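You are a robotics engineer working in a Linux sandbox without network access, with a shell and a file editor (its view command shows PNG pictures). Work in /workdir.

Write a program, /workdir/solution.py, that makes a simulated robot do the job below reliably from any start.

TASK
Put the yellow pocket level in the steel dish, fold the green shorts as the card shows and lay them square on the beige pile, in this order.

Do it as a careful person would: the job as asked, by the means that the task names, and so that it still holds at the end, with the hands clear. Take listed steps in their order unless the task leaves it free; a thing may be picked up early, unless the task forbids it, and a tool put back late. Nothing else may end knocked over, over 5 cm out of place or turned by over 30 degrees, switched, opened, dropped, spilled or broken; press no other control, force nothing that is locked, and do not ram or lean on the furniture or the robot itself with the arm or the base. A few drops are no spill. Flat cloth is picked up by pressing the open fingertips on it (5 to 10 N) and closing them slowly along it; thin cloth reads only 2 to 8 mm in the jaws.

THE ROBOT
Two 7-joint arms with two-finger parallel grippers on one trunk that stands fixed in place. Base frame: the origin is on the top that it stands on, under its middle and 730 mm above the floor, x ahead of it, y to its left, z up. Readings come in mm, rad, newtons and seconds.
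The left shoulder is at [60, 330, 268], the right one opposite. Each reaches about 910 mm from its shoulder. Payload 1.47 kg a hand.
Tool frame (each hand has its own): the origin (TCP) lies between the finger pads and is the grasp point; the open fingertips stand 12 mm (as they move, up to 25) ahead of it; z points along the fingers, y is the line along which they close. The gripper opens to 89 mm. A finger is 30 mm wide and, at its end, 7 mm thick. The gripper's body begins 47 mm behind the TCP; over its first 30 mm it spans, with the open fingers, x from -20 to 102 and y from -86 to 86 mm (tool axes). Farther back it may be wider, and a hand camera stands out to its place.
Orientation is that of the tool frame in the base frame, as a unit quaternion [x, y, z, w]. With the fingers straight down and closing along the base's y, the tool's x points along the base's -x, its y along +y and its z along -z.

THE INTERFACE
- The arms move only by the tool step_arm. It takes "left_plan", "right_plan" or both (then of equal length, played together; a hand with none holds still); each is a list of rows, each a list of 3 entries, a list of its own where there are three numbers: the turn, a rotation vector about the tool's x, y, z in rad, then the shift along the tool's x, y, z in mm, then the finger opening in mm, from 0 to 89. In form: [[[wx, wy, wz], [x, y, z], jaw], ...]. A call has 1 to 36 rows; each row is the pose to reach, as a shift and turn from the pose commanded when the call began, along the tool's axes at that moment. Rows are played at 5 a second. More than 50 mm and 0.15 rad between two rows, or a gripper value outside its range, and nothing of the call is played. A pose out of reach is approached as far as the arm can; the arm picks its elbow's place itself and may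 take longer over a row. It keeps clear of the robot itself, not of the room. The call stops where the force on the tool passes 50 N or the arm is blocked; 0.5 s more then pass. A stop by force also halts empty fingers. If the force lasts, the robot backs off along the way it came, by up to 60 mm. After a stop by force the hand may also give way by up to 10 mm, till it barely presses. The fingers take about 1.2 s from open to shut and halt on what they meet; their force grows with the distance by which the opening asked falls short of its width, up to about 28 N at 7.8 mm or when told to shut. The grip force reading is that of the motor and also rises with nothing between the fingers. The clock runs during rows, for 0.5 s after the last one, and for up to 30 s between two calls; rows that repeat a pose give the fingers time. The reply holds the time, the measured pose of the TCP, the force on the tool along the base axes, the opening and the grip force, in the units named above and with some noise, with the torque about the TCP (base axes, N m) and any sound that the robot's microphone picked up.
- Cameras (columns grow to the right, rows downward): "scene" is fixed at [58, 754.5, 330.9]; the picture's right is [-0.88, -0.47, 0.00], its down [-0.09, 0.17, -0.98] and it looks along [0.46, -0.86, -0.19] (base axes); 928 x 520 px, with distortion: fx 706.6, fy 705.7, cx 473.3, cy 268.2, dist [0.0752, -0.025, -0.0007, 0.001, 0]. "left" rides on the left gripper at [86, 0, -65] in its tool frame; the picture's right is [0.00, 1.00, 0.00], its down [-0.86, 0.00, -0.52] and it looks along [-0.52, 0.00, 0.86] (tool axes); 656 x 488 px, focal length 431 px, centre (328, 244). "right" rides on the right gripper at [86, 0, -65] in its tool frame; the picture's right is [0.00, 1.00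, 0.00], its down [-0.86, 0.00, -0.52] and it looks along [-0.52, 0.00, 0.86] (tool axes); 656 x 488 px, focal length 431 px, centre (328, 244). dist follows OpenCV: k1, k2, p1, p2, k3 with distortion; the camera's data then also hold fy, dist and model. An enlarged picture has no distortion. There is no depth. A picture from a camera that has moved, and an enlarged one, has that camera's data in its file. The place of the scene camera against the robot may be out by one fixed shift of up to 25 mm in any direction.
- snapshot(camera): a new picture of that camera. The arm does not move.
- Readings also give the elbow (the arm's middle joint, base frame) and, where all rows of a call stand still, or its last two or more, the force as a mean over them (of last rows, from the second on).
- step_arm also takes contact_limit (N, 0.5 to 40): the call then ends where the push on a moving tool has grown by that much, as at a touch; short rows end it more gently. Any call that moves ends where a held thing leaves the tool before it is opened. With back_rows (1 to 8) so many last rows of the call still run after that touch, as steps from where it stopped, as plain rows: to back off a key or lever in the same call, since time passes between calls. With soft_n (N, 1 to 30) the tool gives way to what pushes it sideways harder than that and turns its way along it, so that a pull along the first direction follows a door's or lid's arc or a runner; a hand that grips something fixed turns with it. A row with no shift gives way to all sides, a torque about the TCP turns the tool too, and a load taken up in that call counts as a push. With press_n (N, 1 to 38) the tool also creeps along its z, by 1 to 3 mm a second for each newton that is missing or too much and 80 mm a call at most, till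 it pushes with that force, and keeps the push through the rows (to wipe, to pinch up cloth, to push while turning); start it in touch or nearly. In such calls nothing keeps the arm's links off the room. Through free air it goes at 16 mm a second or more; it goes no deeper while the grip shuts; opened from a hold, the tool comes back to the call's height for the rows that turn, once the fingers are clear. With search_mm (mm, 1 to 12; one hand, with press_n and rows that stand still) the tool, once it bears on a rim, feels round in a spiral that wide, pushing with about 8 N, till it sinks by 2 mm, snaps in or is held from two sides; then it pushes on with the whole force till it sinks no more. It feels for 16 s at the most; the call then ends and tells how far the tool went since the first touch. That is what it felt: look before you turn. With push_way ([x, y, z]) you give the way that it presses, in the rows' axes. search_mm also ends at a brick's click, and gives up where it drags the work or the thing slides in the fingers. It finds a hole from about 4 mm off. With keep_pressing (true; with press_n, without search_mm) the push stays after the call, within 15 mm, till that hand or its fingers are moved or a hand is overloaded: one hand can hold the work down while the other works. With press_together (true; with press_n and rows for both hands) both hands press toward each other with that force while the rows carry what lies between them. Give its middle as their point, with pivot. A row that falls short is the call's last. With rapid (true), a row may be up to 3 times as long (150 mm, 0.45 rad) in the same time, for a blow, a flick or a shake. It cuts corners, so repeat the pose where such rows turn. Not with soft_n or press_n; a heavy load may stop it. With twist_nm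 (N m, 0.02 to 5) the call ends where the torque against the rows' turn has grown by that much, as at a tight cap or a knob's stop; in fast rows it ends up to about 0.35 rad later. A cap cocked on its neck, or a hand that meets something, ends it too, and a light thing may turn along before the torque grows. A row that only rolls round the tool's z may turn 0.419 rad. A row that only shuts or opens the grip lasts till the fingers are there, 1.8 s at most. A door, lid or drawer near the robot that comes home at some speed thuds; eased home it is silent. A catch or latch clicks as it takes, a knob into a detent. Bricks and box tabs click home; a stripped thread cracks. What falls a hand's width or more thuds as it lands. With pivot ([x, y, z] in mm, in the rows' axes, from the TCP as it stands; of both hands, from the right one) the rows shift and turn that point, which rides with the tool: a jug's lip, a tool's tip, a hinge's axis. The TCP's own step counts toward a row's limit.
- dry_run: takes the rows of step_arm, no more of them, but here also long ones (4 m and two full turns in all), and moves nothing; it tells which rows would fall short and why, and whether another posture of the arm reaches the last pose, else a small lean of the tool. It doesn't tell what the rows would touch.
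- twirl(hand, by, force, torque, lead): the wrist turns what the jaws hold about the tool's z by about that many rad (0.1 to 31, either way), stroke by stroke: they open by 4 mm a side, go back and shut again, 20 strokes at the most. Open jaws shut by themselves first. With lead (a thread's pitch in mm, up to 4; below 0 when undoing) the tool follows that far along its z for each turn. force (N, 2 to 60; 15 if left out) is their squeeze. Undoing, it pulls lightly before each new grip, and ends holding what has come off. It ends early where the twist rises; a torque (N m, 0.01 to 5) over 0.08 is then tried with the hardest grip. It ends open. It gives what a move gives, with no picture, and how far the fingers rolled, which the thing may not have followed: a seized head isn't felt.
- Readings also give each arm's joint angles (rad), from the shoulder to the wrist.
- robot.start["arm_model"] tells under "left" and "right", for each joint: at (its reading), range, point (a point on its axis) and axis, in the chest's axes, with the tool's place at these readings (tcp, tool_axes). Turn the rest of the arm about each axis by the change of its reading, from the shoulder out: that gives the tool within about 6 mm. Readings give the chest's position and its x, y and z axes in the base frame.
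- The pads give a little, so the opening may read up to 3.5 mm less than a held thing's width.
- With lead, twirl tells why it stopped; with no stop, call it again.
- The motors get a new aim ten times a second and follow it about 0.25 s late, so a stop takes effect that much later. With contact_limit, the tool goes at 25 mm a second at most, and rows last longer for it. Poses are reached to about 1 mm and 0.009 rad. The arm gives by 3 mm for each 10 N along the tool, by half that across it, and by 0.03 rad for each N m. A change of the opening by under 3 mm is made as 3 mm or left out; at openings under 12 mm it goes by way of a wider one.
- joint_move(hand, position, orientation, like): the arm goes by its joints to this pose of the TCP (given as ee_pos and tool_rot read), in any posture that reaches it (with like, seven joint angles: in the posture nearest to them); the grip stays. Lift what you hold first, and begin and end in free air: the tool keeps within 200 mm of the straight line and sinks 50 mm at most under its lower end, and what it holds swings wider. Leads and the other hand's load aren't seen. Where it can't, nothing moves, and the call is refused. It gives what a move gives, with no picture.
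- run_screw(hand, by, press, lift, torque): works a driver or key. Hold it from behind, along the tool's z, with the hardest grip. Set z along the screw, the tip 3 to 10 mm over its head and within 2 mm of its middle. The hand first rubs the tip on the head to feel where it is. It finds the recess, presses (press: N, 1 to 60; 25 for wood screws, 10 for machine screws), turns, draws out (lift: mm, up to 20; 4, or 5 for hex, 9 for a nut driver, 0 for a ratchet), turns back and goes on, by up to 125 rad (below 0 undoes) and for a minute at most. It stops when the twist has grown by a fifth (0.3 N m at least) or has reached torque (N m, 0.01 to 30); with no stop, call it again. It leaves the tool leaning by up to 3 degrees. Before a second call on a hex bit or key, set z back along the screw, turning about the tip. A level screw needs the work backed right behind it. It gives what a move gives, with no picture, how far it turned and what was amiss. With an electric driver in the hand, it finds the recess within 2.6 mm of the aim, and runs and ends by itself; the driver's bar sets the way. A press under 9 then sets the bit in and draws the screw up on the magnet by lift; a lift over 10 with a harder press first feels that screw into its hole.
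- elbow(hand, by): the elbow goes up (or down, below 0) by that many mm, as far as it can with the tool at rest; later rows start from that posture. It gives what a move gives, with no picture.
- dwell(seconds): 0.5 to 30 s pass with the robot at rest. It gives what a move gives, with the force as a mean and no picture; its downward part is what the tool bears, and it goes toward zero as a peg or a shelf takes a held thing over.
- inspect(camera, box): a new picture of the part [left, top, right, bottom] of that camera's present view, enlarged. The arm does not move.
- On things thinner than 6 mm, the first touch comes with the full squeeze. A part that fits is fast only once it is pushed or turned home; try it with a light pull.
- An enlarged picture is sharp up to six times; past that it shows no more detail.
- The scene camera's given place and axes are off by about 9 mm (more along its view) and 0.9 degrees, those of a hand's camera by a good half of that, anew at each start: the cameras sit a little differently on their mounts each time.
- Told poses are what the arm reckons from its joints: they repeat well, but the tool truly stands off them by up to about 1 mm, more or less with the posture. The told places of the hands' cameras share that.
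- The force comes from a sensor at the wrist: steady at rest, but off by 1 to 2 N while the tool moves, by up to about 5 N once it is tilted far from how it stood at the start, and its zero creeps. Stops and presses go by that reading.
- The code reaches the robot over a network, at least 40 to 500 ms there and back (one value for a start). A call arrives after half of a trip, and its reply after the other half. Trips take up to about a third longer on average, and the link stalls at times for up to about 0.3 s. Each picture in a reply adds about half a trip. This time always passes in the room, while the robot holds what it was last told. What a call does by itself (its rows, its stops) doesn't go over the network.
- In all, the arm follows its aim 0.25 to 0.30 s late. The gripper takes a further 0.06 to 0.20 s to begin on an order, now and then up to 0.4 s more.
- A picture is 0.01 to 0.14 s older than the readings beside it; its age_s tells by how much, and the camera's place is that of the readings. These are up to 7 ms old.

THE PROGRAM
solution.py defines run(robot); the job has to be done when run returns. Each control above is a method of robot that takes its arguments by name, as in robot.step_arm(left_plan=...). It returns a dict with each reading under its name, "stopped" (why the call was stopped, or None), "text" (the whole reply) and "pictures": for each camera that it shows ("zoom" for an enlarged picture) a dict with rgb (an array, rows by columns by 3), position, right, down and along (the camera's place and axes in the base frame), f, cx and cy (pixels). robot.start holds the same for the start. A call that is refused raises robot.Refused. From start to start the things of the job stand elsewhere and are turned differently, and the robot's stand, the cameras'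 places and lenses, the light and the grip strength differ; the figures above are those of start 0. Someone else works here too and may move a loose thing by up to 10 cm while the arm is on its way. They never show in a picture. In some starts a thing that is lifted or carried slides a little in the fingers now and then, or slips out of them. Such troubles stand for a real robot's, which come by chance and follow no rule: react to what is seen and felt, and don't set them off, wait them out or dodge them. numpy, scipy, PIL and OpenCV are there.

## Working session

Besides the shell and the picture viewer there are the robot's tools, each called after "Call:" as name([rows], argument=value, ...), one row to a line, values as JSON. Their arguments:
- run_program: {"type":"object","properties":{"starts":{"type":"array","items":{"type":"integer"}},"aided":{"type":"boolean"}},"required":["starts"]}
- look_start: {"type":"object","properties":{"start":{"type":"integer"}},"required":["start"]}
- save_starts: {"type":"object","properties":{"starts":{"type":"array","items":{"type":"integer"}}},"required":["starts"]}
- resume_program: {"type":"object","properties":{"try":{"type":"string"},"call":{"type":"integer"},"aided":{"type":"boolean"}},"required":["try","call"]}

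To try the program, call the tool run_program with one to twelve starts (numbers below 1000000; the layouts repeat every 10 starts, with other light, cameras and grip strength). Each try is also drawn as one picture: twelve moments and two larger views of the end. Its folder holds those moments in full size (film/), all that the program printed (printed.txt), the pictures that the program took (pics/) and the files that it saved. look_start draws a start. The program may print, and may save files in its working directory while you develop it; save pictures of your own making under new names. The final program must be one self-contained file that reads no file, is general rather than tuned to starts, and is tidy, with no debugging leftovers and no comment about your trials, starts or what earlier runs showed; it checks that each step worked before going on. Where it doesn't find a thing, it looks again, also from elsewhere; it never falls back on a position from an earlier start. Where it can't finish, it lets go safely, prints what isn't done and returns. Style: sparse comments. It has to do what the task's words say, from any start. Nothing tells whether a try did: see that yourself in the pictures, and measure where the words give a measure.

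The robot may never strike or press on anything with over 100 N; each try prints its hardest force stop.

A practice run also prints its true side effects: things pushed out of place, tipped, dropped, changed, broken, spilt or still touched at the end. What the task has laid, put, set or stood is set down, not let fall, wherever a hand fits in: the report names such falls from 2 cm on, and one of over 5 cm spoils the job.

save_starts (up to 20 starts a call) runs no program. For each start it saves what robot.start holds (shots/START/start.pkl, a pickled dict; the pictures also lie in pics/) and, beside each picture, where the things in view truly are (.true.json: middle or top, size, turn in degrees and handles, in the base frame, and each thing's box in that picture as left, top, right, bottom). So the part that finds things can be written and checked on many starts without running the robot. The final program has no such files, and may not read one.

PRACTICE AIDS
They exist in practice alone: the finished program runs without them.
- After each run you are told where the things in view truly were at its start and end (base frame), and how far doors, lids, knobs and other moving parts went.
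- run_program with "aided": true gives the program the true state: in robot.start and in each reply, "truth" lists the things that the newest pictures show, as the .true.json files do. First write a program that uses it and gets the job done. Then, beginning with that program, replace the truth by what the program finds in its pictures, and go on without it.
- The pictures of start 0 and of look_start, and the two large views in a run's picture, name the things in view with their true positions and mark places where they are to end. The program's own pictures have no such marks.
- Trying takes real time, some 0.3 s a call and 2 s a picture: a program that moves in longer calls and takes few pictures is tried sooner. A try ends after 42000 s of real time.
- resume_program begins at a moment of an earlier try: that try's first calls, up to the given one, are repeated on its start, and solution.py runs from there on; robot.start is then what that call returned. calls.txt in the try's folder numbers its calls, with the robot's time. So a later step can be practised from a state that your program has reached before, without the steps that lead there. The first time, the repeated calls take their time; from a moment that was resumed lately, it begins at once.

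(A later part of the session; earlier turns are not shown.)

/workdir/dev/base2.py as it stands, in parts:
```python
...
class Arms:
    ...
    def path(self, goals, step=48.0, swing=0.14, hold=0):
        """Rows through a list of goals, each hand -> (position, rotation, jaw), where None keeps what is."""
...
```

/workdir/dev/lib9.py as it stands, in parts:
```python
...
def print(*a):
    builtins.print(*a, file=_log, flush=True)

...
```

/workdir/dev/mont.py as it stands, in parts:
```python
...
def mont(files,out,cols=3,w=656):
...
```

```bash
cd /workdir; cat dev/lib9.py dev/e10.py dev/variants.py dev/mk.sh tmp/p.py dev/lay.py
```

```text
import builtins
_log = open("log.txt", "w")
def print(*a):
    builtins.print(*a, file=_log, flush=True)

GHOST = False

def tip(jaw):
    return 25 - 13 * (jaw / 89.0) ** 2

def tr(A, tag=""):
    g = thing(A.last.get("truth") or A.truth, "green")
    if g: print("   T", tag, "c", g["centre"], "own", g["own_corners"], "neck", g["neck"], "top", g["top_z"], "open", g["lies_open"])
    return g

def near(A, h, xy, heading, period=180):
    b = A.chain[h].bearing(xy)
    return b + (heading - b + period / 2) % period - period / 2

def level_aided(A, truth):
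    lv, dish = thing(truth, "level"), thing(truth, "dish")
    d = np.array((dish.get("top") or dish["centre"])[:2])
    for _ in range(5):
        p = np.array(lv["centre"][:2])
        if np.linalg.norm(p - d) < 40: return
        A.jump("right", at(p, 150), tool(near(A, "right", p, lv["yaw"])))
        A.look("right"); lv = thing(A.truth, "level") or lv; p = np.array(lv["centre"][:2])
        R = tool(near(A, "right", p, lv["yaw"]))
        A.go({"right": (at(p, 80), R, 60)}, {"right": (at(p, 29), R, 60)}, hold=1)
        A.to("right", jaw=0); A.show("level")
        R = tool(near(A, "right", d, dish["yaw"] + 90))
        ok = A.go({"right": (at(p, 64),)}, {"right": (at(d, 64), R)}, {"right": (at(d, 34),)}, step=30, hold=1)
        A.to("right", jaw=50); A.to("right", at(A.pos("right"), 200), jaw=60); A.show("level placed")
        A.look("right"); lv = thing(A.truth, "level") or lv
        dish = thing(A.truth, "dish") or dish; d = np.array((dish.get("top") or dish["centre"])[:2])

def low(z):
    return max(z, 130) if GHOST else z

def pinch(A, grips, press=8, rows=5, floor=0):
    """grips: hand -> (xy, R, jaw). Hands are already above."""
    if GHOST:
        A.go({h: (at(xy, 130), R, 0) for h, (xy, R, jaw) in grips.items()}); return
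    A.go({h: (at(xy, floor) - (tip(jaw) + 12) * R[:, 2], R, jaw) for h, (xy, R, jaw) in grips.items()}, step=40); A.show("low")
    A.play({h: [(A.pos(h), A.rot(h), j) for j in [jaw] * 2 + list(np.linspace(jaw, 0, rows + 1)[1:]) + [0]] for h, (xy, R, jaw) in grips.items()}, press_n=press); A.show("pinched")

class Pair:
    def __init__(self, A, headings, span=None):
        self.A = A
        d = A.pos("left")[:2] - A.pos("right")[:2]
        self.span, self.axis = span or np.linalg.norm(d), angle(d)
        self.mid = (A.pos("left")[:2] + A.pos("right")[:2]) / 2
        self.delta = headings

    def pose(self, mid, z, axis, toward=(1, 0), by=0):
        return {h: (at(np.array(mid) + SIDE[h] * self.span / 2 * way(axis), low(z)), swung(tool(axis + self.delta[h]), toward, by)) for h in HANDS}

    def tauten(self, mid, z, axis, most, want=2.0):
        A = self.A
        for _ in range(5):
            t = (A.force("right") - A.force("left"))[:2] @ way(axis) / 2
            if t > want or self.span >= most or GHOST: break
            self.span = min(most, self.span + (20 if t < 1 else 8))
            A.go(self.pose(mid, z, axis)); A.show("span %d" % self.span)

def release(A, hands, jaw=40, up=120, back=(0, 0)):
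    A.go(*[{h: (None, None, jaw) for h in hands}] * 3, {h: (A.pos(h) - 50 * A.rot(h)[:, 2],) for h in hands}, {h: (A.pos(h) + at(back, up), None, 89) for h in hands}); A.show("free")

def park(A, h):
    A.jump(h, [280, SIDE[h] * 380, 400], tool(0))

def overview(A, xy, tag, z=660, h="left", alone=False):
    if not alone: park(A, OTHER[h])
    A.jump(h, *A.aim(at(xy, z), at(xy, 0), (1, 0, 0)))
    v = A.look(h); tr(A, tag)
    cv2.imwrite(tag + ".png", rectified(v, xy, 0, 350, 1.0)[:, :, ::-1])
    return v

def rectified(view, centre, theta, half, mm, z=8.0, image=None):
    s = np.arange(half, -half, -mm)
    U, V = np.meshgrid(s, s, indexing="ij")
    P = np.array(centre[:2]) + U[..., None] * way(theta) + V[..., None] * way(theta + 90)
    px = view.pixel(np.dstack([P, np.full_like(U, z)])).astype(np.float32)
    return cv2.remap(view.rgb if image is None else image, px[..., 0], px[..., 1], cv2.INTER_LINEAR)

def corner_at(P, i):
    n = len(P)
    return P[i], unit(P[(i + 25) % n] - P[(i + 4) % n]), unit(P[(i - 25) % n] - P[(i - 4) % n])

def corner_by(P, q, r=40):
    return corner_at(P, int(np.argmax(np.where(np.linalg.norm(P - q, axis=1) < r, bends(P), -999))))

def extreme(P, d):
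    return corner_by(P, P[np.argmax(P @ way(d))], 25)

def perp(v):
    return np.array([-v[1], v[0]])

def seam_grips(first, last, along, inset):
    """Two corners of an edge, taken counter-clockwise: the points to pinch and the edge's way at each."""
    e = unit(last[0] - first[0])
    out = []
    for T, d, s in ((first[0], first[1], 1), (last[0], -last[2], -1)):
        d = d if d @ e > 0.75 else e
        out.append((T + s * along * d + inset * perp(d), angle(d)))
    return out


def waist_of(P, toward):
    """The two corners of a waistband on the `toward` side of an outline, counter-clockwise."""
    t, n = bends(P), len(P)
    peaks = [i for i in range(n) if t[i] > 38 and t[i] == t[np.arange(i - 10, i + 11) % n].max()]
    best = None
    for i in peaks:
        for j in peaks:
            e = P[j] - P[i]
            if not 285 < np.linalg.norm(e) < 375 or -perp(unit(e)) @ way(toward) < 0.6:
                continue
            off = np.abs((P[np.arange(i, i + (j - i) % n) % n] - P[i]) @ perp(unit(e))).max()
            sides = [unit(P[(i - 50) % n] - P[i]), unit(P[(j + 50) % n] - P[j])]
            steep = min(s @ perp(unit(e)) for s in sides)
            print("   waist?", P[i], P[j], "off %.0f steep %.2f bends %.0f %.0f" % (off, steep, t[i], t[j]))
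            if off < 32 and steep > 0.6 and (best is None or off - t[i] - t[j] < best[0]):
                best = off - t[i] - t[j], corner_at(P, i), corner_at(P, j)
    return best and best[1:]

def tip_grip(corner, style):
    T, e1, e2 = corner
    if style == 0 and abs(e1 @ e2) < 0.6:
        return T + 22 * e1 + 18 * perp(e1), angle(e1), 54
    m = unit(e1 + e2) if e1 @ e2 > -0.95 else perp(e1)
    return T + 27 * m, angle(m), 46

def take_tip(A, h, corner, style):
    p, hd, jaw = tip_grip(corner, style)
    A.jump(h, at(p, 170), tool(near(A, h, p, hd, 360) if abs(wrap(hd - A.chain[h].bearing(p))) < 150 else hd + 180))
    v = A.look(h)
    if not GHOST:
        c2 = corner_by(outline(v, 5), corner[0], 25)
        print("   tip", h, corner[0], "->", c2[0], "angle", np.degrees(np.arccos(c2[1] @ c2[2])))
        p, hd, jaw = tip_grip(c2, style)
    pinch(A, {h: (p, tool(hd if abs(wrap(hd - A.chain[h].bearing(p))) < 150 else hd + 180), jaw)})

def holds(A, h):
    return A.jaw[h] == 0 and (GHOST or A.gap(h) > 1.5)

def trail(A, h, style, tag):
    s, o = SIDE[h], OTHER[h]
    A.go({h: (at(A.pos(h), max(A.pos(h)[2], 300)),)}, {h: ([320, -s * 130, 650], tool(-s * 90))}, hold=1); A.show("single"); tr(A)
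    if not holds(A, h): return
    A.go({h: ([330, s * 330, 300], tool(-s * 90))}, step=40); A.show("trailed")
    v = overview(A, [330, -s * 60], tag, 480, o, True)
    c = extreme(outline(v, 5), -s * 90)
    if GHOST: c = np.array([330, -s * 10.]), way(s * 90 - 35), way(s * 90 + 35)
    take_tip(A, o, c, style)

def edge_grips(A, corners, along, inset, jaw):
    (pl, al), (pr, ar) = seam_grips(*corners, along, inset)
    return {"left": (pl, tool(al), jaw), "right": (pr, tool(ar + 180), jaw)}

def run(robot):
    A = Arms(robot)
    k = variant(robot)
    style = k % 2
    slope = [[(520, 260)], [(330, 385)]][k // 2 % 2]
    wprofile = [[], [(250, 415)], "swing"][k % 3]
    winset, wjaw, wtension = [(20, 56, 1.5), (28, 60, 3.0)][k // 6]
    ijaw, iinset, cjaw = [(85, 26, 56), (70, 26, 44), (85, 42, 44), (70, 42, 56)][(k + k // 4) % 4]
    djaw = [76, 56][k // 3 % 2]
    print("variant", k, "style", style, slope, "waist", wprofile, winset, wjaw, wtension, "centre", ijaw, iinset, cjaw, "djaw", djaw)
    A.jump("left", [300, 400, 400], tool(0))
    if not GHOST: level_aided(A, robot.start["truth"])
    P = outline(overview(A, [310, 150], "A", 520), 6)
    W1 = corner_by(P, np.array(tr(A)["centre"][:2]) + [156, -50], 25)
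    park(A, "left")
    take_tip(A, "right", W1, 0)
    older, waist = "right", None
    for n in range(5):
        have = [h for h in HANDS if holds(A, h)]
        if not have: return
        if len(have) == 1:
            older = have[0]
            A.to(OTHER[older], at(A.pos(OTHER[older]), max(200, A.pos(OTHER[older])[2])), jaw=89); park(A, OTHER[older])
            trail(A, older, style, "T%d" % n)
        S = Pair(A, {"right": 0, "left": 180}, 400)
        A.go({h: (at(A.pos(h), max(A.pos(h)[2], low(130))),) for h in HANDS}, S.pose([280, 20], 520, 90), hold=1); A.show("hung")
        if not all(holds(A, h) for h in HANDS): continue
        for _ in range(3):
            if (A.force("right") - A.force("left"))[1] / 2 > 1.3: break
            S.span += 30; A.go(S.pose([280, 20], 520, 90)); A.show("span %d" % S.span)
        A.look("scene"); tr(A)
        wide, S.span = S.span, min(S.span, 450)
        first = [S.pose([190, 20], 500, 90)]
        S.span = wide - 10
        A.go(*first, *[S.pose([x, 20], z, 90) for x, z in slope + [(575, 38)]], step=40); A.show("laid")
        release(A, [older], back=(-30, 0))
        P = outline(overview(A, [360, 20], "B%d" % n, 620, older, True), 5)
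        waist = waist_of(P, 180)
        if GHOST: waist = n and ((np.array([250., 190]), way(-90), way(15)), (np.array([250., -150]), way(-15), way(90)))
        if waist: break
        c = extreme(P, 180 - SIDE[older] * 30)
        if GHOST: c = np.array([230., -150]), way(0), way(90)
        take_tip(A, older, c, style)
        older = OTHER[older]
    if not waist: return
    release(A, [OTHER[older]], back=(-30, 0))
    grips = edge_grips(A, waist, 22, winset, wjaw)
    park(A, older)
    seen = []
    for h, c in zip(HANDS, waist):
        A.jump(h, at(grips[h][0], 170), grips[h][1]); v = A.look(h)
        seen.append(c if GHOST else corner_by(outline(v, 5), c[0], 22))
    print("waist", waist[0][0], waist[1][0], "->", seen[0][0], seen[1][0])
    pinch(A, edge_grips(A, seen, 22, winset, wjaw))
    S = Pair(A, {"right": 0, "left": 180}); S.span = min(S.span, 285)
    A.go({h: (at(A.pos(h), low(110)),) for h in HANDS}, S.pose([400, 40], 400, 90), S.pose([380, 40], 540, 90), hold=1); A.show("hung waist")
    S.tauten([380, 40], 540, 90, 335, wtension)
    A.look("scene"); A.look("right"); tr(A)
    if wprofile == "swing":
        A.go(S.pose([135, 40], 510, 90), S.pose([165, 40], 470, 90), S.pose([575, 40], 34, 90), step=49)
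    else:
        A.go(S.pose([130, 40], 500, 90), hold=2, step=30)
        A.go(*[S.pose([x, 40], z, 90) for x, z in [(150, 478)] + wprofile + [(575, 34)]], step=36)
    A.show("spread")
    top = (A.pos("left")[:2] + A.pos("right")[:2]) / 2
    release(A, HANDS)
    v = overview(A, [350, 40], "C", 620)

    M = rectified(v, [350, 40], 0, 350, 1.0, 6, green_of(v).astype(np.uint8) * 255) > 127
    r, c = np.nonzero(cv2.morphologyEx(M.astype(np.uint8), cv2.MORPH_OPEN, np.ones((3, 3))))
    Q = np.stack([700 - r, 390 - c], 1).astype(float)
    Q = Q[(np.abs(Q[:, 1] - 40) < 235) & (Q[:, 0] < 650)]
    if GHOST: a, b = np.array([570., 40]), np.array([165., 40])
    else:
        wx = Q[np.abs(Q[:, 1] - top[1]) < 20][:, 0].max()
        band = Q[np.abs(Q[:, 0] - (wx - 35)) < 5]
        wy = (band[:, 1].min() + band[:, 1].max()) / 2
        hy = wy
        for _ in range(2):
            hx = max(Q[np.abs(Q[:, 1] - hy - s * 45) < 15][:, 0].min() for s in (1, -1))
            ys = np.sort(Q[(np.abs(Q[:, 0] - hx - iinset) < 4) & (np.abs(Q[:, 1] - wy) < 80)][:, 1])
            if len(ys) > 2 and np.diff(ys).max() > 2:
                i = np.argmax(np.diff(ys)); hy = (ys[i] + ys[i + 1]) / 2; print("gap", np.diff(ys).max())
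        a, b = np.array([wx - 26, wy]), np.array([hx + iinset, hy])
    print("centre grips", a, b)
    e = angle(a - b)
    grips = {"right": (a, tool(e + 180), cjaw), "left": (b, tool(e), ijaw)}
    for h in ("left", "right"): A.jump(h, at(grips[h][0], 170), grips[h][1]); A.look(h)
    pinch(A, grips, 8, 6)
    S = Pair(A, {"right": 0, "left": 180}); S.span = min(S.span, 390)
    A.go({h: (at(A.pos(h), low(110)),) for h in HANDS}, S.pose([350, 0], 350, 170), hold=1); A.show("hung centre")
    S.tauten([350, 0], 350, 170, 440)
    A.look("scene"); A.look("right"); A.look("left"); tr(A)
    end = np.array([370, 150])
    A.go(S.pose(end - 300 * way(75), 325, 165), hold=2, step=30)
    A.go(S.pose(end - 270 * way(75), 285, 165), S.pose(end, 34, 165), step=36); A.show("laid centre")
    release(A, HANDS)
    P = outline(overview(A, [350, 40], "D", 600), 8)

    if GHOST: P = np.array([[105, -35], [545, -70], [600, 100], [150, 220]]); P = np.vstack([np.linspace(P[i - 1], P[i], 200) for i in range(4)])
    theta = -20
    for _ in range(3):
        a, b = way(theta), way(theta + 90)
        u, w = P @ a, P @ b
        m = (u > u.max() - 250) & (u < u.max() - 40) & (w > w.max() - 60)
        if m.sum() > 20: theta += np.degrees(np.arctan(np.polyfit(u[m], w[m], 1)[0]))
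    a, b = way(theta), way(theta + 90)
    u, w = P @ a, P @ b
    line = np.percentile(u, 94) - 268
    band = w[np.abs(u - line) < 12]
    pl, pr = line * a + (band.max() - 26) * b, line * a + (band.min() + 30) * b
    print("D grips", pl, pr, "theta", theta, "length", np.ptp(u), "width", np.ptp(w), np.ptp(band))
    if np.ptp(band) < 215 or np.ptp(band) > 330 or abs(theta + 20) > 25: return
    grips = {"left": (pl, tool(theta + 90), djaw), "right": (pr, tool(theta + 90), djaw)}
    for h in ("left", "right"): A.jump(h, at(grips[h][0], 170), grips[h][1])
    pinch(A, grips, press=9, rows=6)
    D = Pair(A, {"right": 0, "left": 0})
    A.go({h: (A.pos(h) + [0, 0, 60],) for h in HANDS}, D.pose([350, 100], 310, 80), D.pose([440, 250], 310, 92), hold=1); A.show("hung half")
    D.tauten([440, 250], 310, 92, D.span + 20)
    A.look("scene"); A.look("right"); tr(A)
    end = np.array([212, 235 + D.span / 2])
    A.go(D.pose(end + [250, -20], 310, 92), D.pose(end + [240, -20], 270, 92), D.pose(end + [25, 0], 75, 92), D.pose(end, 55, 92), step=40); A.show("laid half")
    A.to("right", at(A.pos("right"), low(42)))
    release(A, ["right"], back=(40, -40))
    overview(A, [330, 270], "F", 560, "right", True)
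    park(A, "right")
    psi = -8
    goal = np.array([78, 756]) + 12 * way(psi) - 26 * way(psi + 90)
    A.go({"left": (at(A.pos("left") + [-5, 30, 0], low(80)),)}, {"left": ([175, 620, low(85)], tool(psi + 90))}, {"left": (at(goal, low(85)),)}, {"left": (at(goal, low(70)),)}, step=30); A.show("on pile")
    release(A, ["left"])
    overview(A, [200, 590], "G", 520, "left", True)
VARIANT = {(366.7, -138.5, 328.6): 0, (373.2, -119.3, 308.5): 1, (369.6, -129.0, 351.6): 2, (424.3, -184.7, 308.6): 3, (373.1, -118.9, 361.2): 4, (379.3, -97.3, 331.0): 5, (369.0, -130.2, 304.6): 6, (362.2, -149.5, 343.1): 7, (428.8, -173.7, 256.4): 8, (431.4, -166.7, 281.4): 9, (373.7, -118.9, 358.3): 10, (426.4, -180.1, 278.6): 11}
def variant(robot):
    p = np.array(robot.start['right_ee_pos'])
    return VARIANT[min(VARIANT, key=lambda k: np.linalg.norm(p - k))]
#!/bin/bash
# usage: mk.sh ghost(0/1) files...
g=$1; shift
cd /workdir/dev
cat "$@" > ../solution.py
if [ $g = 1 ]; then sed -i 's/^GHOST = False/GHOST = True/' ../solution.py; fi
python3 -c "import ast;ast.parse(open('/workdir/solution.py').read())" && echo ok
import sys,json,glob,time
exec(open('/workdir/src/a_geo.py').read()); exec(open('/workdir/src/b_see.py').read()); exec(open('/workdir/src/c_cloth.py').read())
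np.set_printoptions(precision=1,suppress=True,linewidth=200)
def load(f):
    j=json.load(open(f[:-4]+'.json')); j['rgb']=cv2.imread(f)[:,:,::-1].copy(); return View(j)
def survey(k):
    return [load(f) for f in sorted(glob.glob(f'/workdir/runs/010_start{20+k}/pics/0*t.png')) if '000_' not in f]
def truth(k):
    T={}
    for t in json.load(open(f'/workdir/runs/010_start{20+k}/truth.json')):
        for e in t or []:
            if 'centre' in e or e['name'] not in T: T.setdefault(e['name'],e); T[e['name']]=e if 'centre' in e else T[e['name']]
    return T
def rect(view, centre, theta, half, mm, z=8.0):
    s = np.arange(half, -half, -mm)
    U, V = np.meshgrid(s, s, indexing="ij")
    P = np.array(centre[:2]) + U[..., None] * way(theta) + V[..., None] * way(theta + 90)
    px = view.pixel(np.dstack([P, np.full_like(U, z)])).astype(np.float32)
    return cv2.remap(view.rgb, px[..., 0], px[..., 1], cv2.INTER_LINEAR)[:,:,::-1].copy()
def fs(f): return 'None' if f is None else '(%.0f,%.0f,%.1f)'%(*f.origin,f.yaw)
import json, numpy as np, cv2
# pile centre, psi; card centre, yaw; dish centre, yaw; heap; right edge; far edge
L={0:((345,255),-5,(612,145),-95,(407,-601),(326,-117),-740,720),
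1:((227,604),-5,(542,535),-85,(140,-160),(303,218),-380,685),
2:((326,499),-14,(626,422),-94,(266,-310),(338,153),-430,720),
3:((355,509),-8,(622,508),-90,(318,-234),(294,156),-430,720),
4:((185,595),22,(561,528),-87,(386,-208),(293,217),-390,685),
5:((355,545),17,(645,479),-91,(186,-99),(339,148),-430,720),
6:((182,597),-8,(570,542),-92,(323,-267),(302,158),-380,685),
7:((310,507),-4,(630,470),-92,(330,-230),(361,179),-430,720),
8:((369,318),0,(620,200),-90,(400,-306),(338,-16),-580,720),
9:((306,510),9,(616,419),-86,(313,-265),(316,119),-430,720)}
def dish_yaw(k):
    for t in json.load(open(f'/workdir/runs/010_start{20+k}/truth.json')):
        for e in t:
            if 'dish' in e['name']: return e['yaw']
def way(d): return np.array([np.cos(np.radians(d)),np.sin(np.radians(d))])
def box(P,c,yaw,sx,sy):
    q=np.abs(np.stack([(P-c)@way(yaw),(P-c)@way(yaw+90)],-1))-np.array([sx,sy])/2
    return np.linalg.norm(np.maximum(q,0),axis=-1)+np.minimum(q.max(-1),0)
def fields(k):
    p,psi,c,cy,d,h,re,fe=L[k]
    hard=lambda P: np.minimum.reduce([box(P,c,cy,420,161),box(P,d,dish_yaw(k),100,130),np.linalg.norm(P-[60,330],axis=-1)-63,np.linalg.norm(P-[60,-330],axis=-1)-63,np.linalg.norm(P,axis=-1)-55,fe-P[...,0],P[...,1]-re,P[...,0]+60])
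    soft=lambda P: box(P,p,psi,270,305)
    return hard,soft
if __name__=='__main__':
    half=np.array([[0,175],[-445,295],[-475,45],[-250,0]])
    poly=np.vstack([half,half[::-1]*[1,-1]]).astype('f4')
    g=np.mgrid[-480:1:15,-300:301:15].reshape(2,-1).T
    pts=np.array([q for q in g if cv2.pointPolygonTest(poly,(float(q[0]),float(q[1])),False)>=0]+list(poly),float)
    C=np.mgrid[200:520:15,-300:300:15].reshape(2,-1).T.astype(float)
    ths=list(range(-180,180,20))
    print('   ',*['%9d'%t for t in ths])
    for k in L:
        hard,soft=fields(k); row=[]
        X=np.mgrid[-300:1000:5,-900:900:5].transpose(1,2,0).astype(float); Hm,Sm=hard(X),soft(X)
        for th in ths:
            Q=(pts[:,:1]+250)*way(th)+pts[:,1:]*way(th+90)
            P=C[:,None]+Q[None]; i=((P-[-300,-900])/5).round().astype(int)
            h=Hm[i[...,0],i[...,1]].min(1); s=Sm[i[...,0],i[...,1]].min(1)
            j=np.argmax(np.minimum(h,10)*3+np.minimum(s,10)+0.1*np.minimum(h,s))
            row.append('%4d/%4d'%(h[j],s[j]))
        print('L%d '%k,*row)
```

View /workdir/start0/pics/000_scene.png

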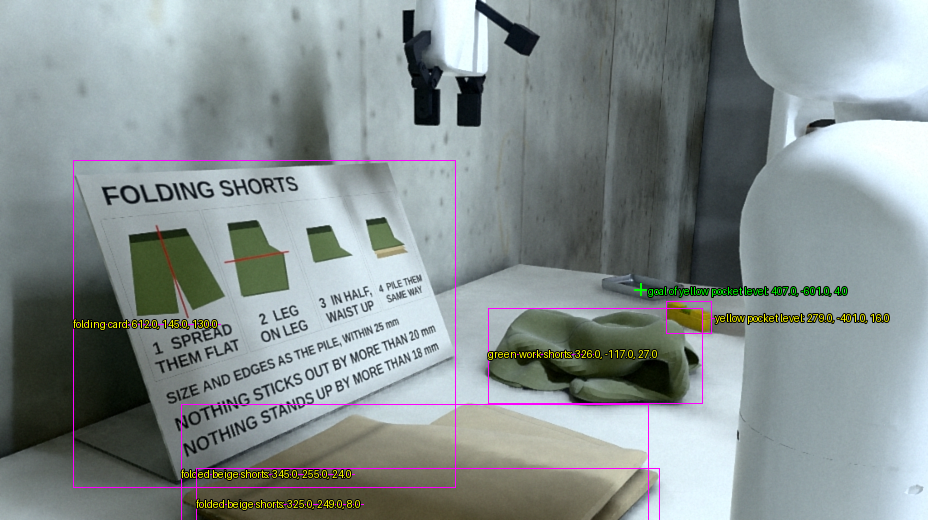

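```bash
cd /workdir; ls runs/019_start16 runs/019_start16/pics runs/019_start16/film; cat runs/019_start16/log.txt | cut -c1-260; cat runs/019_start16/calls.txt | cut -c1-150 | head -120
```

```text
runs/019_start16:
A.png
B0.png
B1.png
C.png
D.png
F.png
G.png
T0.png
calls.txt
film
film.png
log.txt
pics
printed.txt
solution.py

runs/019_start16/film:
00_0s.png
01_20s.png
02_39s.png
03_59s.png
04_77s.png
05_103s.png
06_110s.png
07_134s.png
08_159s.png
09_196s.png
10_229s.png
11_255s.png

runs/019_start16/pics:
000_left.json
000_left.png
000_right.json
000_right.png
000_scene.json
000_scene.png
004_right.json
004_right.png
011_right.json
011_right.png
013_right.json
013_right.png
021_right.json
021_right.png
025_left.json
025_left.png
029_right.json
029_right.png
040_left.json
040_left.png
042_left.json
042_left.png
051_scene.json
051_scene.png
056_right.json
056_right.png
059_right.json
059_right.png
068_scene.json
068_scene.png
073_left.json
073_left.png
078_left.json
078_left.png
081_right.json
081_right.png
088_scene.json
088_scene.png
089_right.json
089_right.png
097_left.json
097_left.png
099_left.json
099_left.png
101_right.json
101_right.png
111_scene.json
111_scene.png
112_right.json
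112_right.png
113_left.json
113_left.png
120_left.json
120_left.png
128_scene.json
128_scene.png
129_right.json
129_right.png
135_right.json
135_right.png
141_left.json
141_left.png
variant 1 style 1 [(520, 260)] waist [(250, 415)] 20 56 1.5 centre 70 26 44 djaw 76
level t=11.6 real=34 | l [300, 400, 400] gap 88.8 F [0.0, 0.1, 0.1] | r [277, -66, 29] gap 18.0 F [-0.1, -0.3, 0.1]
   stopped: stopped in row 6 (right hand): the held thing left the tool; the commanded pose is now the measured one
level placed t=16.6 real=47 | l [300, 400, 400] gap 88.8 F [0.0, 0.1, 0.1] | r [298, -167, 200] gap 60.5 F [0.2, 0.3, -0.1]
level t=22.2 real=63 | l [300, 400, 400] gap 88.8 F [0.0, 0.0, 0.1] | r [287, -116, 29] gap 18.0 F [-0.3, -0.1, 0.4]
level placed t=28.1 real=82 | l [300, 400, 400] gap 88.8 F [0.0, 0.1, 0.1] | r [322, -267, 200] gap 60.0 F [-0.2, -0.1, -0.4]
   T A c [302.0, 158.0, 27.0] own [[271.0, 183.0, 1.0], [240.0, 81.0, 1.0], [432.0, 109.0, 2.0], [342.0, 224.0, 1.0]] neck [396.0, 256.0, 1.0] top 97.0 open 0.24
   T  c [302.0, 158.0, 27.0] own [[271.0, 183.0, 1.0], [240.0, 81.0, 1.0], [432.0, 109.0, 2.0], [342.0, 224.0, 1.0]] neck [396.0, 256.0, 1.0] top 97.0 open 0.24
   tip right [462.1 102.2] -> [460.7 113.2] angle 116.64064516341952
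low t=41.8 real=159 | l [280, 380, 400] gap 88.8 F [0.0, 0.0, 0.2] | r [435, 127, 34] gap 54.0 F [-0.2, -0.1, 0.0]
pinched t=46.0 real=295 | l [280, 380, 400] gap 88.8 F [0.0, -0.1, 0.3] | r [437, 130, 30] gap 9.6 F [0.0, 0.3, 7.0]
single t=52.0 real=500 | l [280, 380, 400] gap 88.8 F [0.0, 0.0, 0.3] | r [319, 133, 644] gap 3.6 F [1.5, -0.1, -2.1]
   T  c [329.0, 145.0, 316.0] own [[321.0, 196.0, 23.0], [263.0, 131.0, 171.0], [339.0, 92.0, 582.0], [325.0, 54.0, 322.0]] neck [292.0, 47.0, 395.0] top 630.0 open 0.13
trailed t=55.9 real=607 | l [280, 380, 400] gap 88.8 F [0.0, 0.0, 0.2] | r [328, -330, 298] gap 3.1 F [-0.5, 0.8, -1.2]
   T T0 c [317.0, -154.0, 68.0] own [[271.0, 84.0, 1.0], [260.0, -112.0, 1.0], [350.0, -365.0, 242.0], [417.0, -214.0, 28.0]] neck [347.0, -298.0, 57.0] top 288.0 open 0.32
   tip left [312.4 130.1] -> [291.  142.3] angle 116.21239596459112
low t=64.8 real=815 | l [289, 115, 34] gap 45.6 F [0.1, 0.4, 0.7] | r [328, -330, 298] gap 3.1 F [-0.5, 0.9, -1.4]
pinched t=69.4 real=954 | l [290, 114, 28] gap 5.3 F [-0.6, -0.4, 7.6] | r [328, -330, 298] gap 3.1 F [-0.4, 0.9, -1.1]
hung t=73.6 real=1087 | l [279, 221, 517] gap 4.8 F [0.0, -0.5, -1.2] | r [279, -178, 516] gap 3.1 F [-0.1, 0.7, -1.5]
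span 430 t=74.5 real=1122 | l [279, 236, 517] gap 4.8 F [0.0, -0.7, -0.9] | r [279, -193, 516] gap 3.1 F [-0.3, 0.9, -1.5]
span 460 t=75.5 real=1170 | l [279, 251, 516] gap 4.8 F [0.0, -0.8, -0.9] | r [279, -208, 516] gap 3.1 F [-0.3, 0.9, -1.5]
span 490 t=76.5 real=1215 | l [279, 266, 516] gap 4.8 F [-0.2, -1.1, -1.2] | r [279, -222, 517] gap 3.1 F [-0.2, 1.3, -1.3]
   T  c [281.0, -8.0, 348.0] own [[264.0, 233.0, 479.0], [236.0, -110.0, 60.0], [296.0, -250.0, 455.0], [319.0, -14.0, 261.0]] neck [281.0, -128.0, 299.0] top 517.0 open 0.19
laid t=81.8 real=1476 | l [574, 263, 36] gap 4.8 F [0.0, -0.1, 1.1] | r [574, -222, 37] gap 3.6 F [-0.7, 0.5, 5.6]
free t=85.7 real=1674 | l [573, 263, 36] gap 4.8 F [0.1, 0.1, 1.4] | r [543, -221, 155] gap 88.8 F [-0.1, 0.3, -0.2]
   T B0 c [526.0, -12.0, 13.0] own [[559.0, 226.0, 8.0], [252.0, -121.0, 2.0], [588.0, -265.0, 3.0], [524.0, -28.0, 2.0]] neck [512.0, -127.0, 2.0] top 65.0 open 0.51
   tip right [ 255.7 -138.4] -> [ 251.  -132.6] angle 85.40907432700473
low t=94.3 real=2020 | l [573, 263, 36] gap 4.8 F [0.1, 0.1, 1.4] | r [277, -131, 34] gap 46.3 F [-0.3, 0.3, 0.1]
pinched t=102.8 real=2329 | l [573, 263, 36] gap 4.8 F [0.1, 0.0, 1.4] | r [279, -128, 27] gap 3.1 F [-0.5, 0.9, 8.2]
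hung t=106.7 real=2452 | l [280, 221, 517] gap 4.8 F [0.0, -0.2, -1.4] | r [282, -181, 517] gap 3.1 F [-0.2, 0.4, -1.1]
span 430 t=107.8 real=2482 | l [279, 236, 516] gap 4.8 F [-0.2, -0.3, -1.3] | r [282, -196, 517] gap 3.1 F [-0.2, 0.5, -1.3]
span 460 t=109.0 real=2511 | l [279, 251, 517] gap 4.8 F [0.0, -0.3, -1.3] | r [282, -211, 517] gap 3.1 F [0.0, 0.6, -1.1]
span 490 t=109.9 real=2537 | l [279, 266, 516] gap 4.8 F [0.0, -0.4, -1.2] | r [282, -226, 516] gap 3.1 F [-0.1, 0.6, -1.4]
   T  c [285.0, 50.0, 294.0] own [[267.0, 232.0, 473.0], [280.0, -252.0, 484.0], [325.0, -86.0, 54.0], [299.0, 238.0, 138.0]] neck [281.0, 94.0, 83.0] top 516.0 open 0.17
laid t=115.1 real=2684 | l [574, 263, 36] gap 4.8 F [-0.7, 0.2, 2.5] | r [574, -224, 35] gap 3.1 F [-1.0, 1.1, 5.0]
free t=117.8 real=2784 | l [543, 263, 154] gap 85.9 F [0.0, -0.1, 0.1] | r [574, -223, 35] gap 3.1 F [-0.7, 0.4, 4.8]
   T B1 c [489.0, 45.0, 9.0] own [[556.0, 227.0, 16.0], [573.0, -251.0, 12.0], [256.0, -75.0, 19.0], [378.0, 241.0, 1.0]] neck [301.0, 109.0, 5.0] top 55.0 open 0.6
   waist? [364.4 256.9] [253.8 -80.6] off 14 steep 0.87 bends 52 83
free t=126.1 real=3017 | l [320, 20, 520] gap 88.8 F [0.2, 0.7, 0.3] | r [544, -223, 152] gap 85.7 F [0.1, 0.0, -0.2]
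waist [364.4 256.9] [253.8 -80.6] -> [354.6 255.7] [257.  -77.1]
low t=136.0 real=3072 | l [365, 227, 33] gap 55.7 F [-0.3, 0.0, 0.3] | r [282, -61, 32] gap 55.7 F [0.2, 0.3, 0.2]
pinched t=145.4 real=3524 | l [367, 226, 27] gap 4.1 F [2.2, -0.6, 7.7] | r [285, -60, 28] gap 10.3 F [2.3, 0.0, 7.7]
hung waist t=149.0 real=3730 | l [384, 181, 534] gap 3.1 F [-0.1, -0.1, -1.0] | r [382, -100, 535] gap 10.3 F [0.1, 0.0, -1.4]
span 305 t=150.0 real=3789 | l [383, 191, 535] gap 3.1 F [-0.1, -0.5, -1.1] | r [383, -110, 534] gap 10.3 F [-0.1, 0.6, -1.6]
span 325 t=151.0 real=3833 | l [383, 198, 535] gap 3.1 F [0.1, -6.3, -0.6] | r [381, -118, 534] gap 10.3 F [0.0, 6.1, -1.8]
   T  c [372.0, 46.0, 298.0] own [[380.0, 241.0, 63.0], [406.0, -185.0, 72.0], [376.0, -137.0, 530.0], [364.0, 202.0, 509.0]] neck [372.0, 58.0, 532.0] top 542.0 open 0.13
spread t=159.5 real=4251 | l [573, 198, 29] gap 3.6 F [-0.2, -6.2, 1.2] | r [572, -120, 29] gap 10.3 F [-0.1, 6.8, 1.0]
free t=163.7 real=4375 | l [574, 202, 147] gap 88.3 F [-0.2, -0.4, -0.4] | r [574, -123, 147] gap 88.3 F [-0.2, 0.2, -0.4]
   T C c [372.0, 52.0, 7.0] own [[160.0, 253.0, 2.0], [158.0, -209.0, 1.0], [602.0, -121.0, 18.0], [580.0, 226.0, 30.0]] neck [615.0, 69.0, 8.0] top 37.0 open 0.86
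gap 51.0
gap 52.0
centre grips [594.  56.] [194.  44.]
low t=178.5 real=4521 | l [194, 45, 30] gap 69.6 F [-0.1, 0.0, 0.1] | r [594, 56, 35] gap 43.7 F [0.1, 0.3, 0.2]
pinched t=187.8 real=4815 | l [195, 42, 27] gap 2.4 F [1.3, 0.8, 7.7] | r [596, 57, 27] gap 8.9 F [0.0, -0.8, 7.9]
hung centre t=190.5 real=4885 | l [158, 35, 348] gap 2.4 F [0.5, -0.1, -0.9] | r [542, -33, 344] gap 8.9 F [-0.5, 0.3, -1.3]
span 410 t=191.4 real=4907 | l [149, 37, 346] gap 2.4 F [1.0, -0.2, -0.7] | r [551, -35, 343] gap 8.9 F [-1.1, 0.5, -1.4]
span 418 t=192.5 real=4929 | l [144, 37, 347] gap 2.4 F [1.2, -0.4, -0.9] | r [556, -36, 343] gap 8.9 F [-1.0, 0.4, -1.5]
span 426 t=193.5 real=4951 | l [141, 38, 347] gap 2.4 F [1.4, -0.1, -1.0] | r [559, -36, 343] gap 8.9 F [-1.5, 0.5, -1.2]
span 434 t=194.5 real=4974 | l [136, 39, 347] gap 2.4 F [1.9, -0.4, -1.0] | r [563, -37, 344] gap 8.9 F [-2.0, 0.3, -1.4]
span 440 t=195.5 real=4998 | l [134, 39, 348] gap 2.4 F [2.4, -0.4, -1.1] | r [566, -37, 344] gap 8.9 F [-2.2, 0.6, -1.3]
   T  c [368.0, 7.0, 178.0] own [[297.0, 140.0, 1.0], [117.0, 30.0, 70.0], [555.0, -70.0, 156.0], [587.0, -18.0, 151.0]] neck [590.0, -38.0, 318.0] top 332.0 open 0.2
laid centre t=202.7 real=5286 | l [157, 208, 32] gap 2.4 F [1.9, -1.2, 0.7] | r [581, 94, 29] gap 8.9 F [-2.8, -0.2, 2.8]
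free t=206.5 real=5487 | l [157, 209, 151] gap 88.8 F [0.2, -0.1, -0.3] | r [581, 93, 146] gap 87.6 F [-0.6, 0.2, -0.3]
   T D c [350.0, 29.0, 10.0] own [[267.0, 47.0, 1.0], [76.0, -16.0, 2.0], [524.0, -61.0, 27.0], [560.0, -64.0, 1.0]] neck [603.0, 89.0, 4.0] top 39.0 open 0.48
D grips [335.3 126.7] [299.5 -48.9] theta -11.537838420988576 length 528.7394884583592 width 298.52972844349165 235.2250334117529
low t=218.4 real=5561 | l [335, 126, 28] gap 76.1 F [-0.5, -0.2, 0.4] | r [300, -48, 30] gap 76.1 F [0.5, 0.5, 3.2]
pinched t=224.2 real=5925 | l [337, 124, 31] gap 13.9 F [-1.2, -0.1, 9.8] | r [301, -47, 33] gap 11.5 F [-1.0, 0.6, 8.7]
hung half t=227.5 real=6080 | l [435, 338, 306] gap 12.5 F [-0.2, -0.3, -0.9] | r [443, 162, 302] gap 10.8 F [-0.3, 0.5, -1.6]
span 194 t=228.4 real=6121 | l [435, 342, 307] gap 12.5 F [0.2, -12.0, -0.8] | r [440, 158, 304] gap 10.8 F [-0.4, 12.3, -1.9]
   T  c [436.0, 247.0, 194.0] own [[442.0, 258.0, 162.0], [378.0, 144.0, 93.0], [479.0, 190.0, 90.0], [442.0, 193.0, 40.0]] neck [454.0, 354.0, 43.0] top 310.0 open 0.1
laid half t=233.6 real=6354 | l [207, 428, 52] gap 10.1 F [3.2, -14.0, 4.8] | r [214, 240, 55] gap 10.8 F [0.0, 11.7, 0.4]
free t=238.6 real=6515 | l [207, 431, 53] gap 10.1 F [0.9, -3.9, 2.8] | r [255, 194, 156] gap 88.8 F [-0.2, 0.3, 0.0]
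   T F c [282.0, 331.0, 17.0] own [[309.0, 351.0, 8.0], [330.0, 210.0, 11.0], [400.0, 275.0, 27.0], [441.0, 268.0, 3.0]] neck [443.0, 437.0, 6.0] top 60.0 open 0.27
on pile t=248.5 real=6769 | l [85, 731, 70] gap 10.1 F [0.9, -1.3, 4.4] | r [280, -380, 400] gap 88.8 F [0.0, 0.3, -0.1]
free t=251.5 real=6831 | l [85, 729, 189] gap 88.8 F [-0.2, 0.1, 0.1] | r [280, -380, 400] gap 88.8 F [0.1, 0.3, -0.2]
   T G c [150.0, 621.0, 47.0] own [[191.0, 635.0, 42.0], [190.0, 473.0, 44.0], [259.0, 556.0, 59.0], [299.0, 535.0, 40.0]] neck [323.0, 708.0, 36.0] top 81.0 open 0.28
1 3.4 s joint_move
2 7.4 s joint_move
3 7.7 s snapshot
4 9.6 s step_arm
5 11.6 s step_arm
6 13.5 s step_arm
7 15.2 s step_arm
8 16.6 s step_arm
9 16.8 s snapshot
10 18.2 s joint_move
11 18.5 s snapshot
12 20.4 s step_arm
13 22.2 s step_arm
14 24.9 s step_arm
15 26.5 s step_arm
16 28.1 s step_arm
17 28.4 s snapshot
18 30.5 s joint_move
19 33.0 s joint_move
20 33.2 s snapshot
21 35.9 s joint_move
22 39.0 s joint_move
23 39.3 s snapshot
24 41.8 s step_arm
25 46.0 s step_arm
26 46.9 s step_arm
27 48.1 s joint_move
28 52.0 s step_arm
29 55.9 s step_arm
30 58.6 s joint_move
31 59.0 s snapshot
32 62.9 s joint_move
33 63.1 s snapshot
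34 64.8 s step_arm
35 69.4 s step_arm
36 73.6 s step_arm
37 74.5 s step_arm
38 75.5 s step_arm
39 76.5 s step_arm
40 76.8 s snapshot
41 81.8 s step_arm
42 85.7 s step_arm
43 89.5 s joint_move
44 89.8 s snapshot
45 92.3 s joint_move
46 92.5 s snapshot
47 94.3 s step_arm
48 102.8 s step_arm
49 106.7 s step_arm
50 107.8 s step_arm
51 109.0 s step_arm
52 109.9 s step_arm
53 110.2 s snapshot
54 115.1 s step_arm
55 117.8 s step_arm
56 121.8 s joint_move
57 122.0 s snapshot
58 126.1 s step_arm
59 128.6 s joint_move
60 131.3 s joint_move
61 131.6 s snapshot
62 134.0 s joint_move
63 134.2 s snapshot
64 136.0 s step_arm
65 145.4 s step_arm
66 149.0 s step_arm
67 150.0 s step_arm
68 151.0 s step_arm
69 151.2 s snapshot
70 151.7 s snapshot
71 154.8 s step_arm
72 159.5 s step_arm
73 163.7 s step_arm
74 166.2 s joint_move
75 169.8 s joint_move
76 170.1 s snapshot
77 172.4 s joint_move
78 172.8 s snapshot
79 176.5 s joint_move
80 176.7 s snapshot
81 178.5 s step_arm
82 187.8 s step_arm
83 190.5 s step_arm
84 191.4 s step_arm
85 192.5 s step_arm
86 193.5 s step_arm
87 194.5 s step_arm
88 195.5 s step_arm
89 195.8 s snapshot
90 196.2 s snapshot
91 196.6 s snapshot
92 199.1 s step_arm
93 202.7 s step_arm
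94 206.5 s step_arm
95 209.7 s joint_move
96 211.9 s joint_move
97 212.2 s snapshot
98 214.6 s joint_move
99 216.9 s joint_move
100 218.4 s step_arm
101 224.2 s step_arm
102 227.5 s step_arm
103 228.4 s step_arm
104 228.7 s snapshot
105 229.1 s snapshot
106 233.6 s step_arm
107 234.6 s step_arm
108 238.6 s step_arm
109 241.5 s joint_move
110 241.8 s snapshot
111 244.9 s joint_move
112 248.5 s step_arm
113 251.5 s step_arm
114 254.7 s joint_move
115 255.0 s snapshot
```

```bash
cd /workdir; cat dev/mont.py; python3 dev/mont.py 4 470 runs/019_start16/{A,T0,B0,B1,C,D,F,G}.png
```

```text
import sys,cv2,numpy as np,os
def mont(files,out,cols=3,w=656):
    ims=[]
    for f in files:
        i=cv2.imread(f)
        i=cv2.resize(i,(w,int(i.shape[0]*w/i.shape[1])),interpolation=cv2.INTER_AREA)
        p=f.split('/')
        cv2.putText(i,(p[-3] if len(p)>2 else '')+' '+p[-1][:-4],(4,14),0,0.45,(0,0,255),1)
        ims.append(i)
    h=max(i.shape[0] for i in ims)
    ims=[cv2.copyMakeBorder(i,0,h-i.shape[0],0,0,0) for i in ims]
    while len(ims)%cols: ims.append(np.zeros_like(ims[0]))
    cv2.imwrite(out,np.vstack([np.hstack(ims[k:k+cols]) for k in range(0,len(ims),cols)]))
if __name__=='__main__':
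    mont(sys.argv[3:],'/workdir/tmp/a.png',int(sys.argv[1]),int(sys.argv[2]))
```

View /workdir/tmp/a.png

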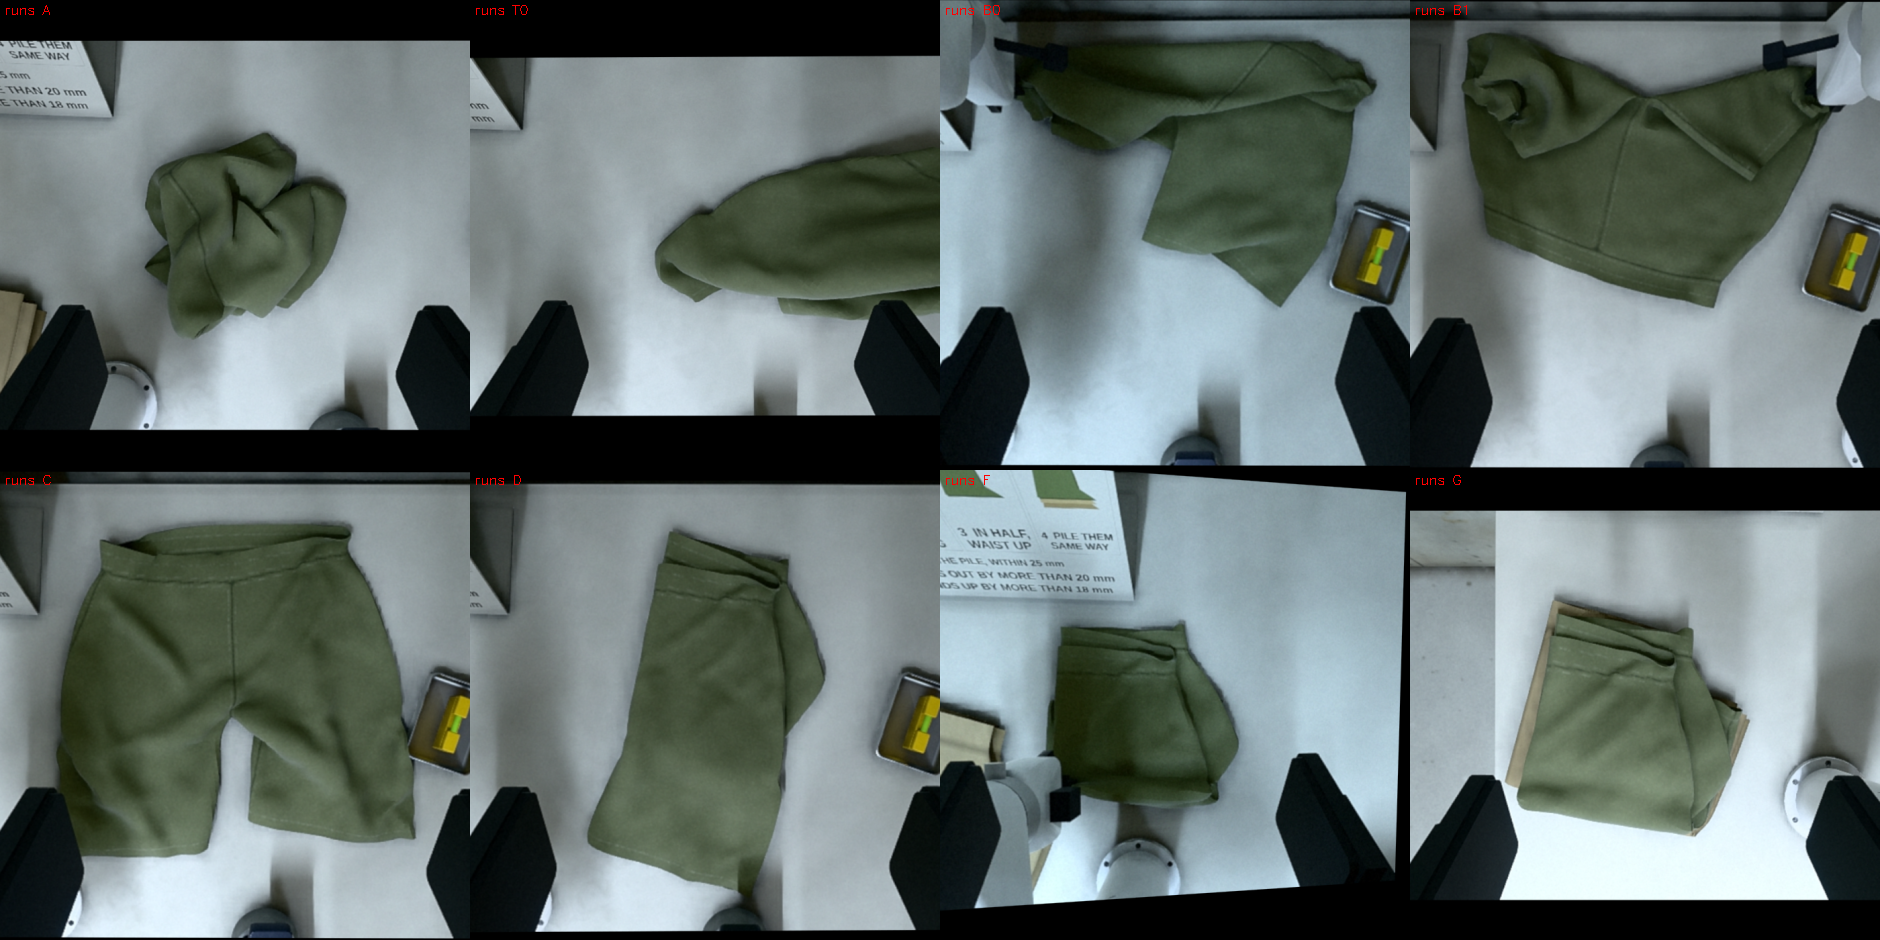

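```bash
cd /workdir; ls runs/019_*/{C,D,F,G}.png 2>/dev/null | tr '\n' ' '; python3 - <<'E'
import sys; sys.path.insert(0,'dev')
from mont import mont
import glob
fs=[]
for s in (6,56,96,76,46):
    for t in 'CDFG':
        f=glob.glob(f'/workdir/runs/019_start{s}/{t}.png')
        fs+=f
print(fs)
mont(fs,'/workdir/tmp/a.png',4,440)
E
```

```text
runs/019_start106/C.png runs/019_start106/D.png runs/019_start106/F.png runs/019_start106/G.png runs/019_start116/C.png runs/019_start116/D.png runs/019_start16/C.png runs/019_start16/D.png runs/019_start16/F.png runs/019_start16/G.png runs/019_start36/C.png runs/019_start36/D.png runs/019_start36/F.png runs/019_start36/G.png runs/019_start46/C.png runs/019_start46/D.png runs/019_start56/C.png runs/019_start56/D.png runs/019_start56/F.png runs/019_start56/G.png runs/019_start6/C.png runs/019_start6/D.png runs/019_start6/F.png runs/019_start6/G.png runs/019_start76/C.png runs/019_start76/D.png runs/019_start86/C.png runs/019_start86/D.png runs/019_start96/C.png runs/019_start96/D.png ['/workdir/runs/019_start6/C.png', '/workdir/runs/019_start6/D.png', '/workdir/runs/019_start6/F.png', '/workdir/runs/019_start6/G.png', '/workdir/runs/019_start56/C.png', '/workdir/runs/019_start56/D.png', '/workdir/runs/019_start56/F.png', '/workdir/runs/019_start56/G.png', '/workdir/runs/019_start96/C.png', '/workdir/runs/019_start96/D.png', '/workdir/runs/019_start76/C.png', '/workdir/runs/019_start76/D.png', '/workdir/runs/019_start46/C.png', '/workdir/runs/019_start46/D.png']
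```

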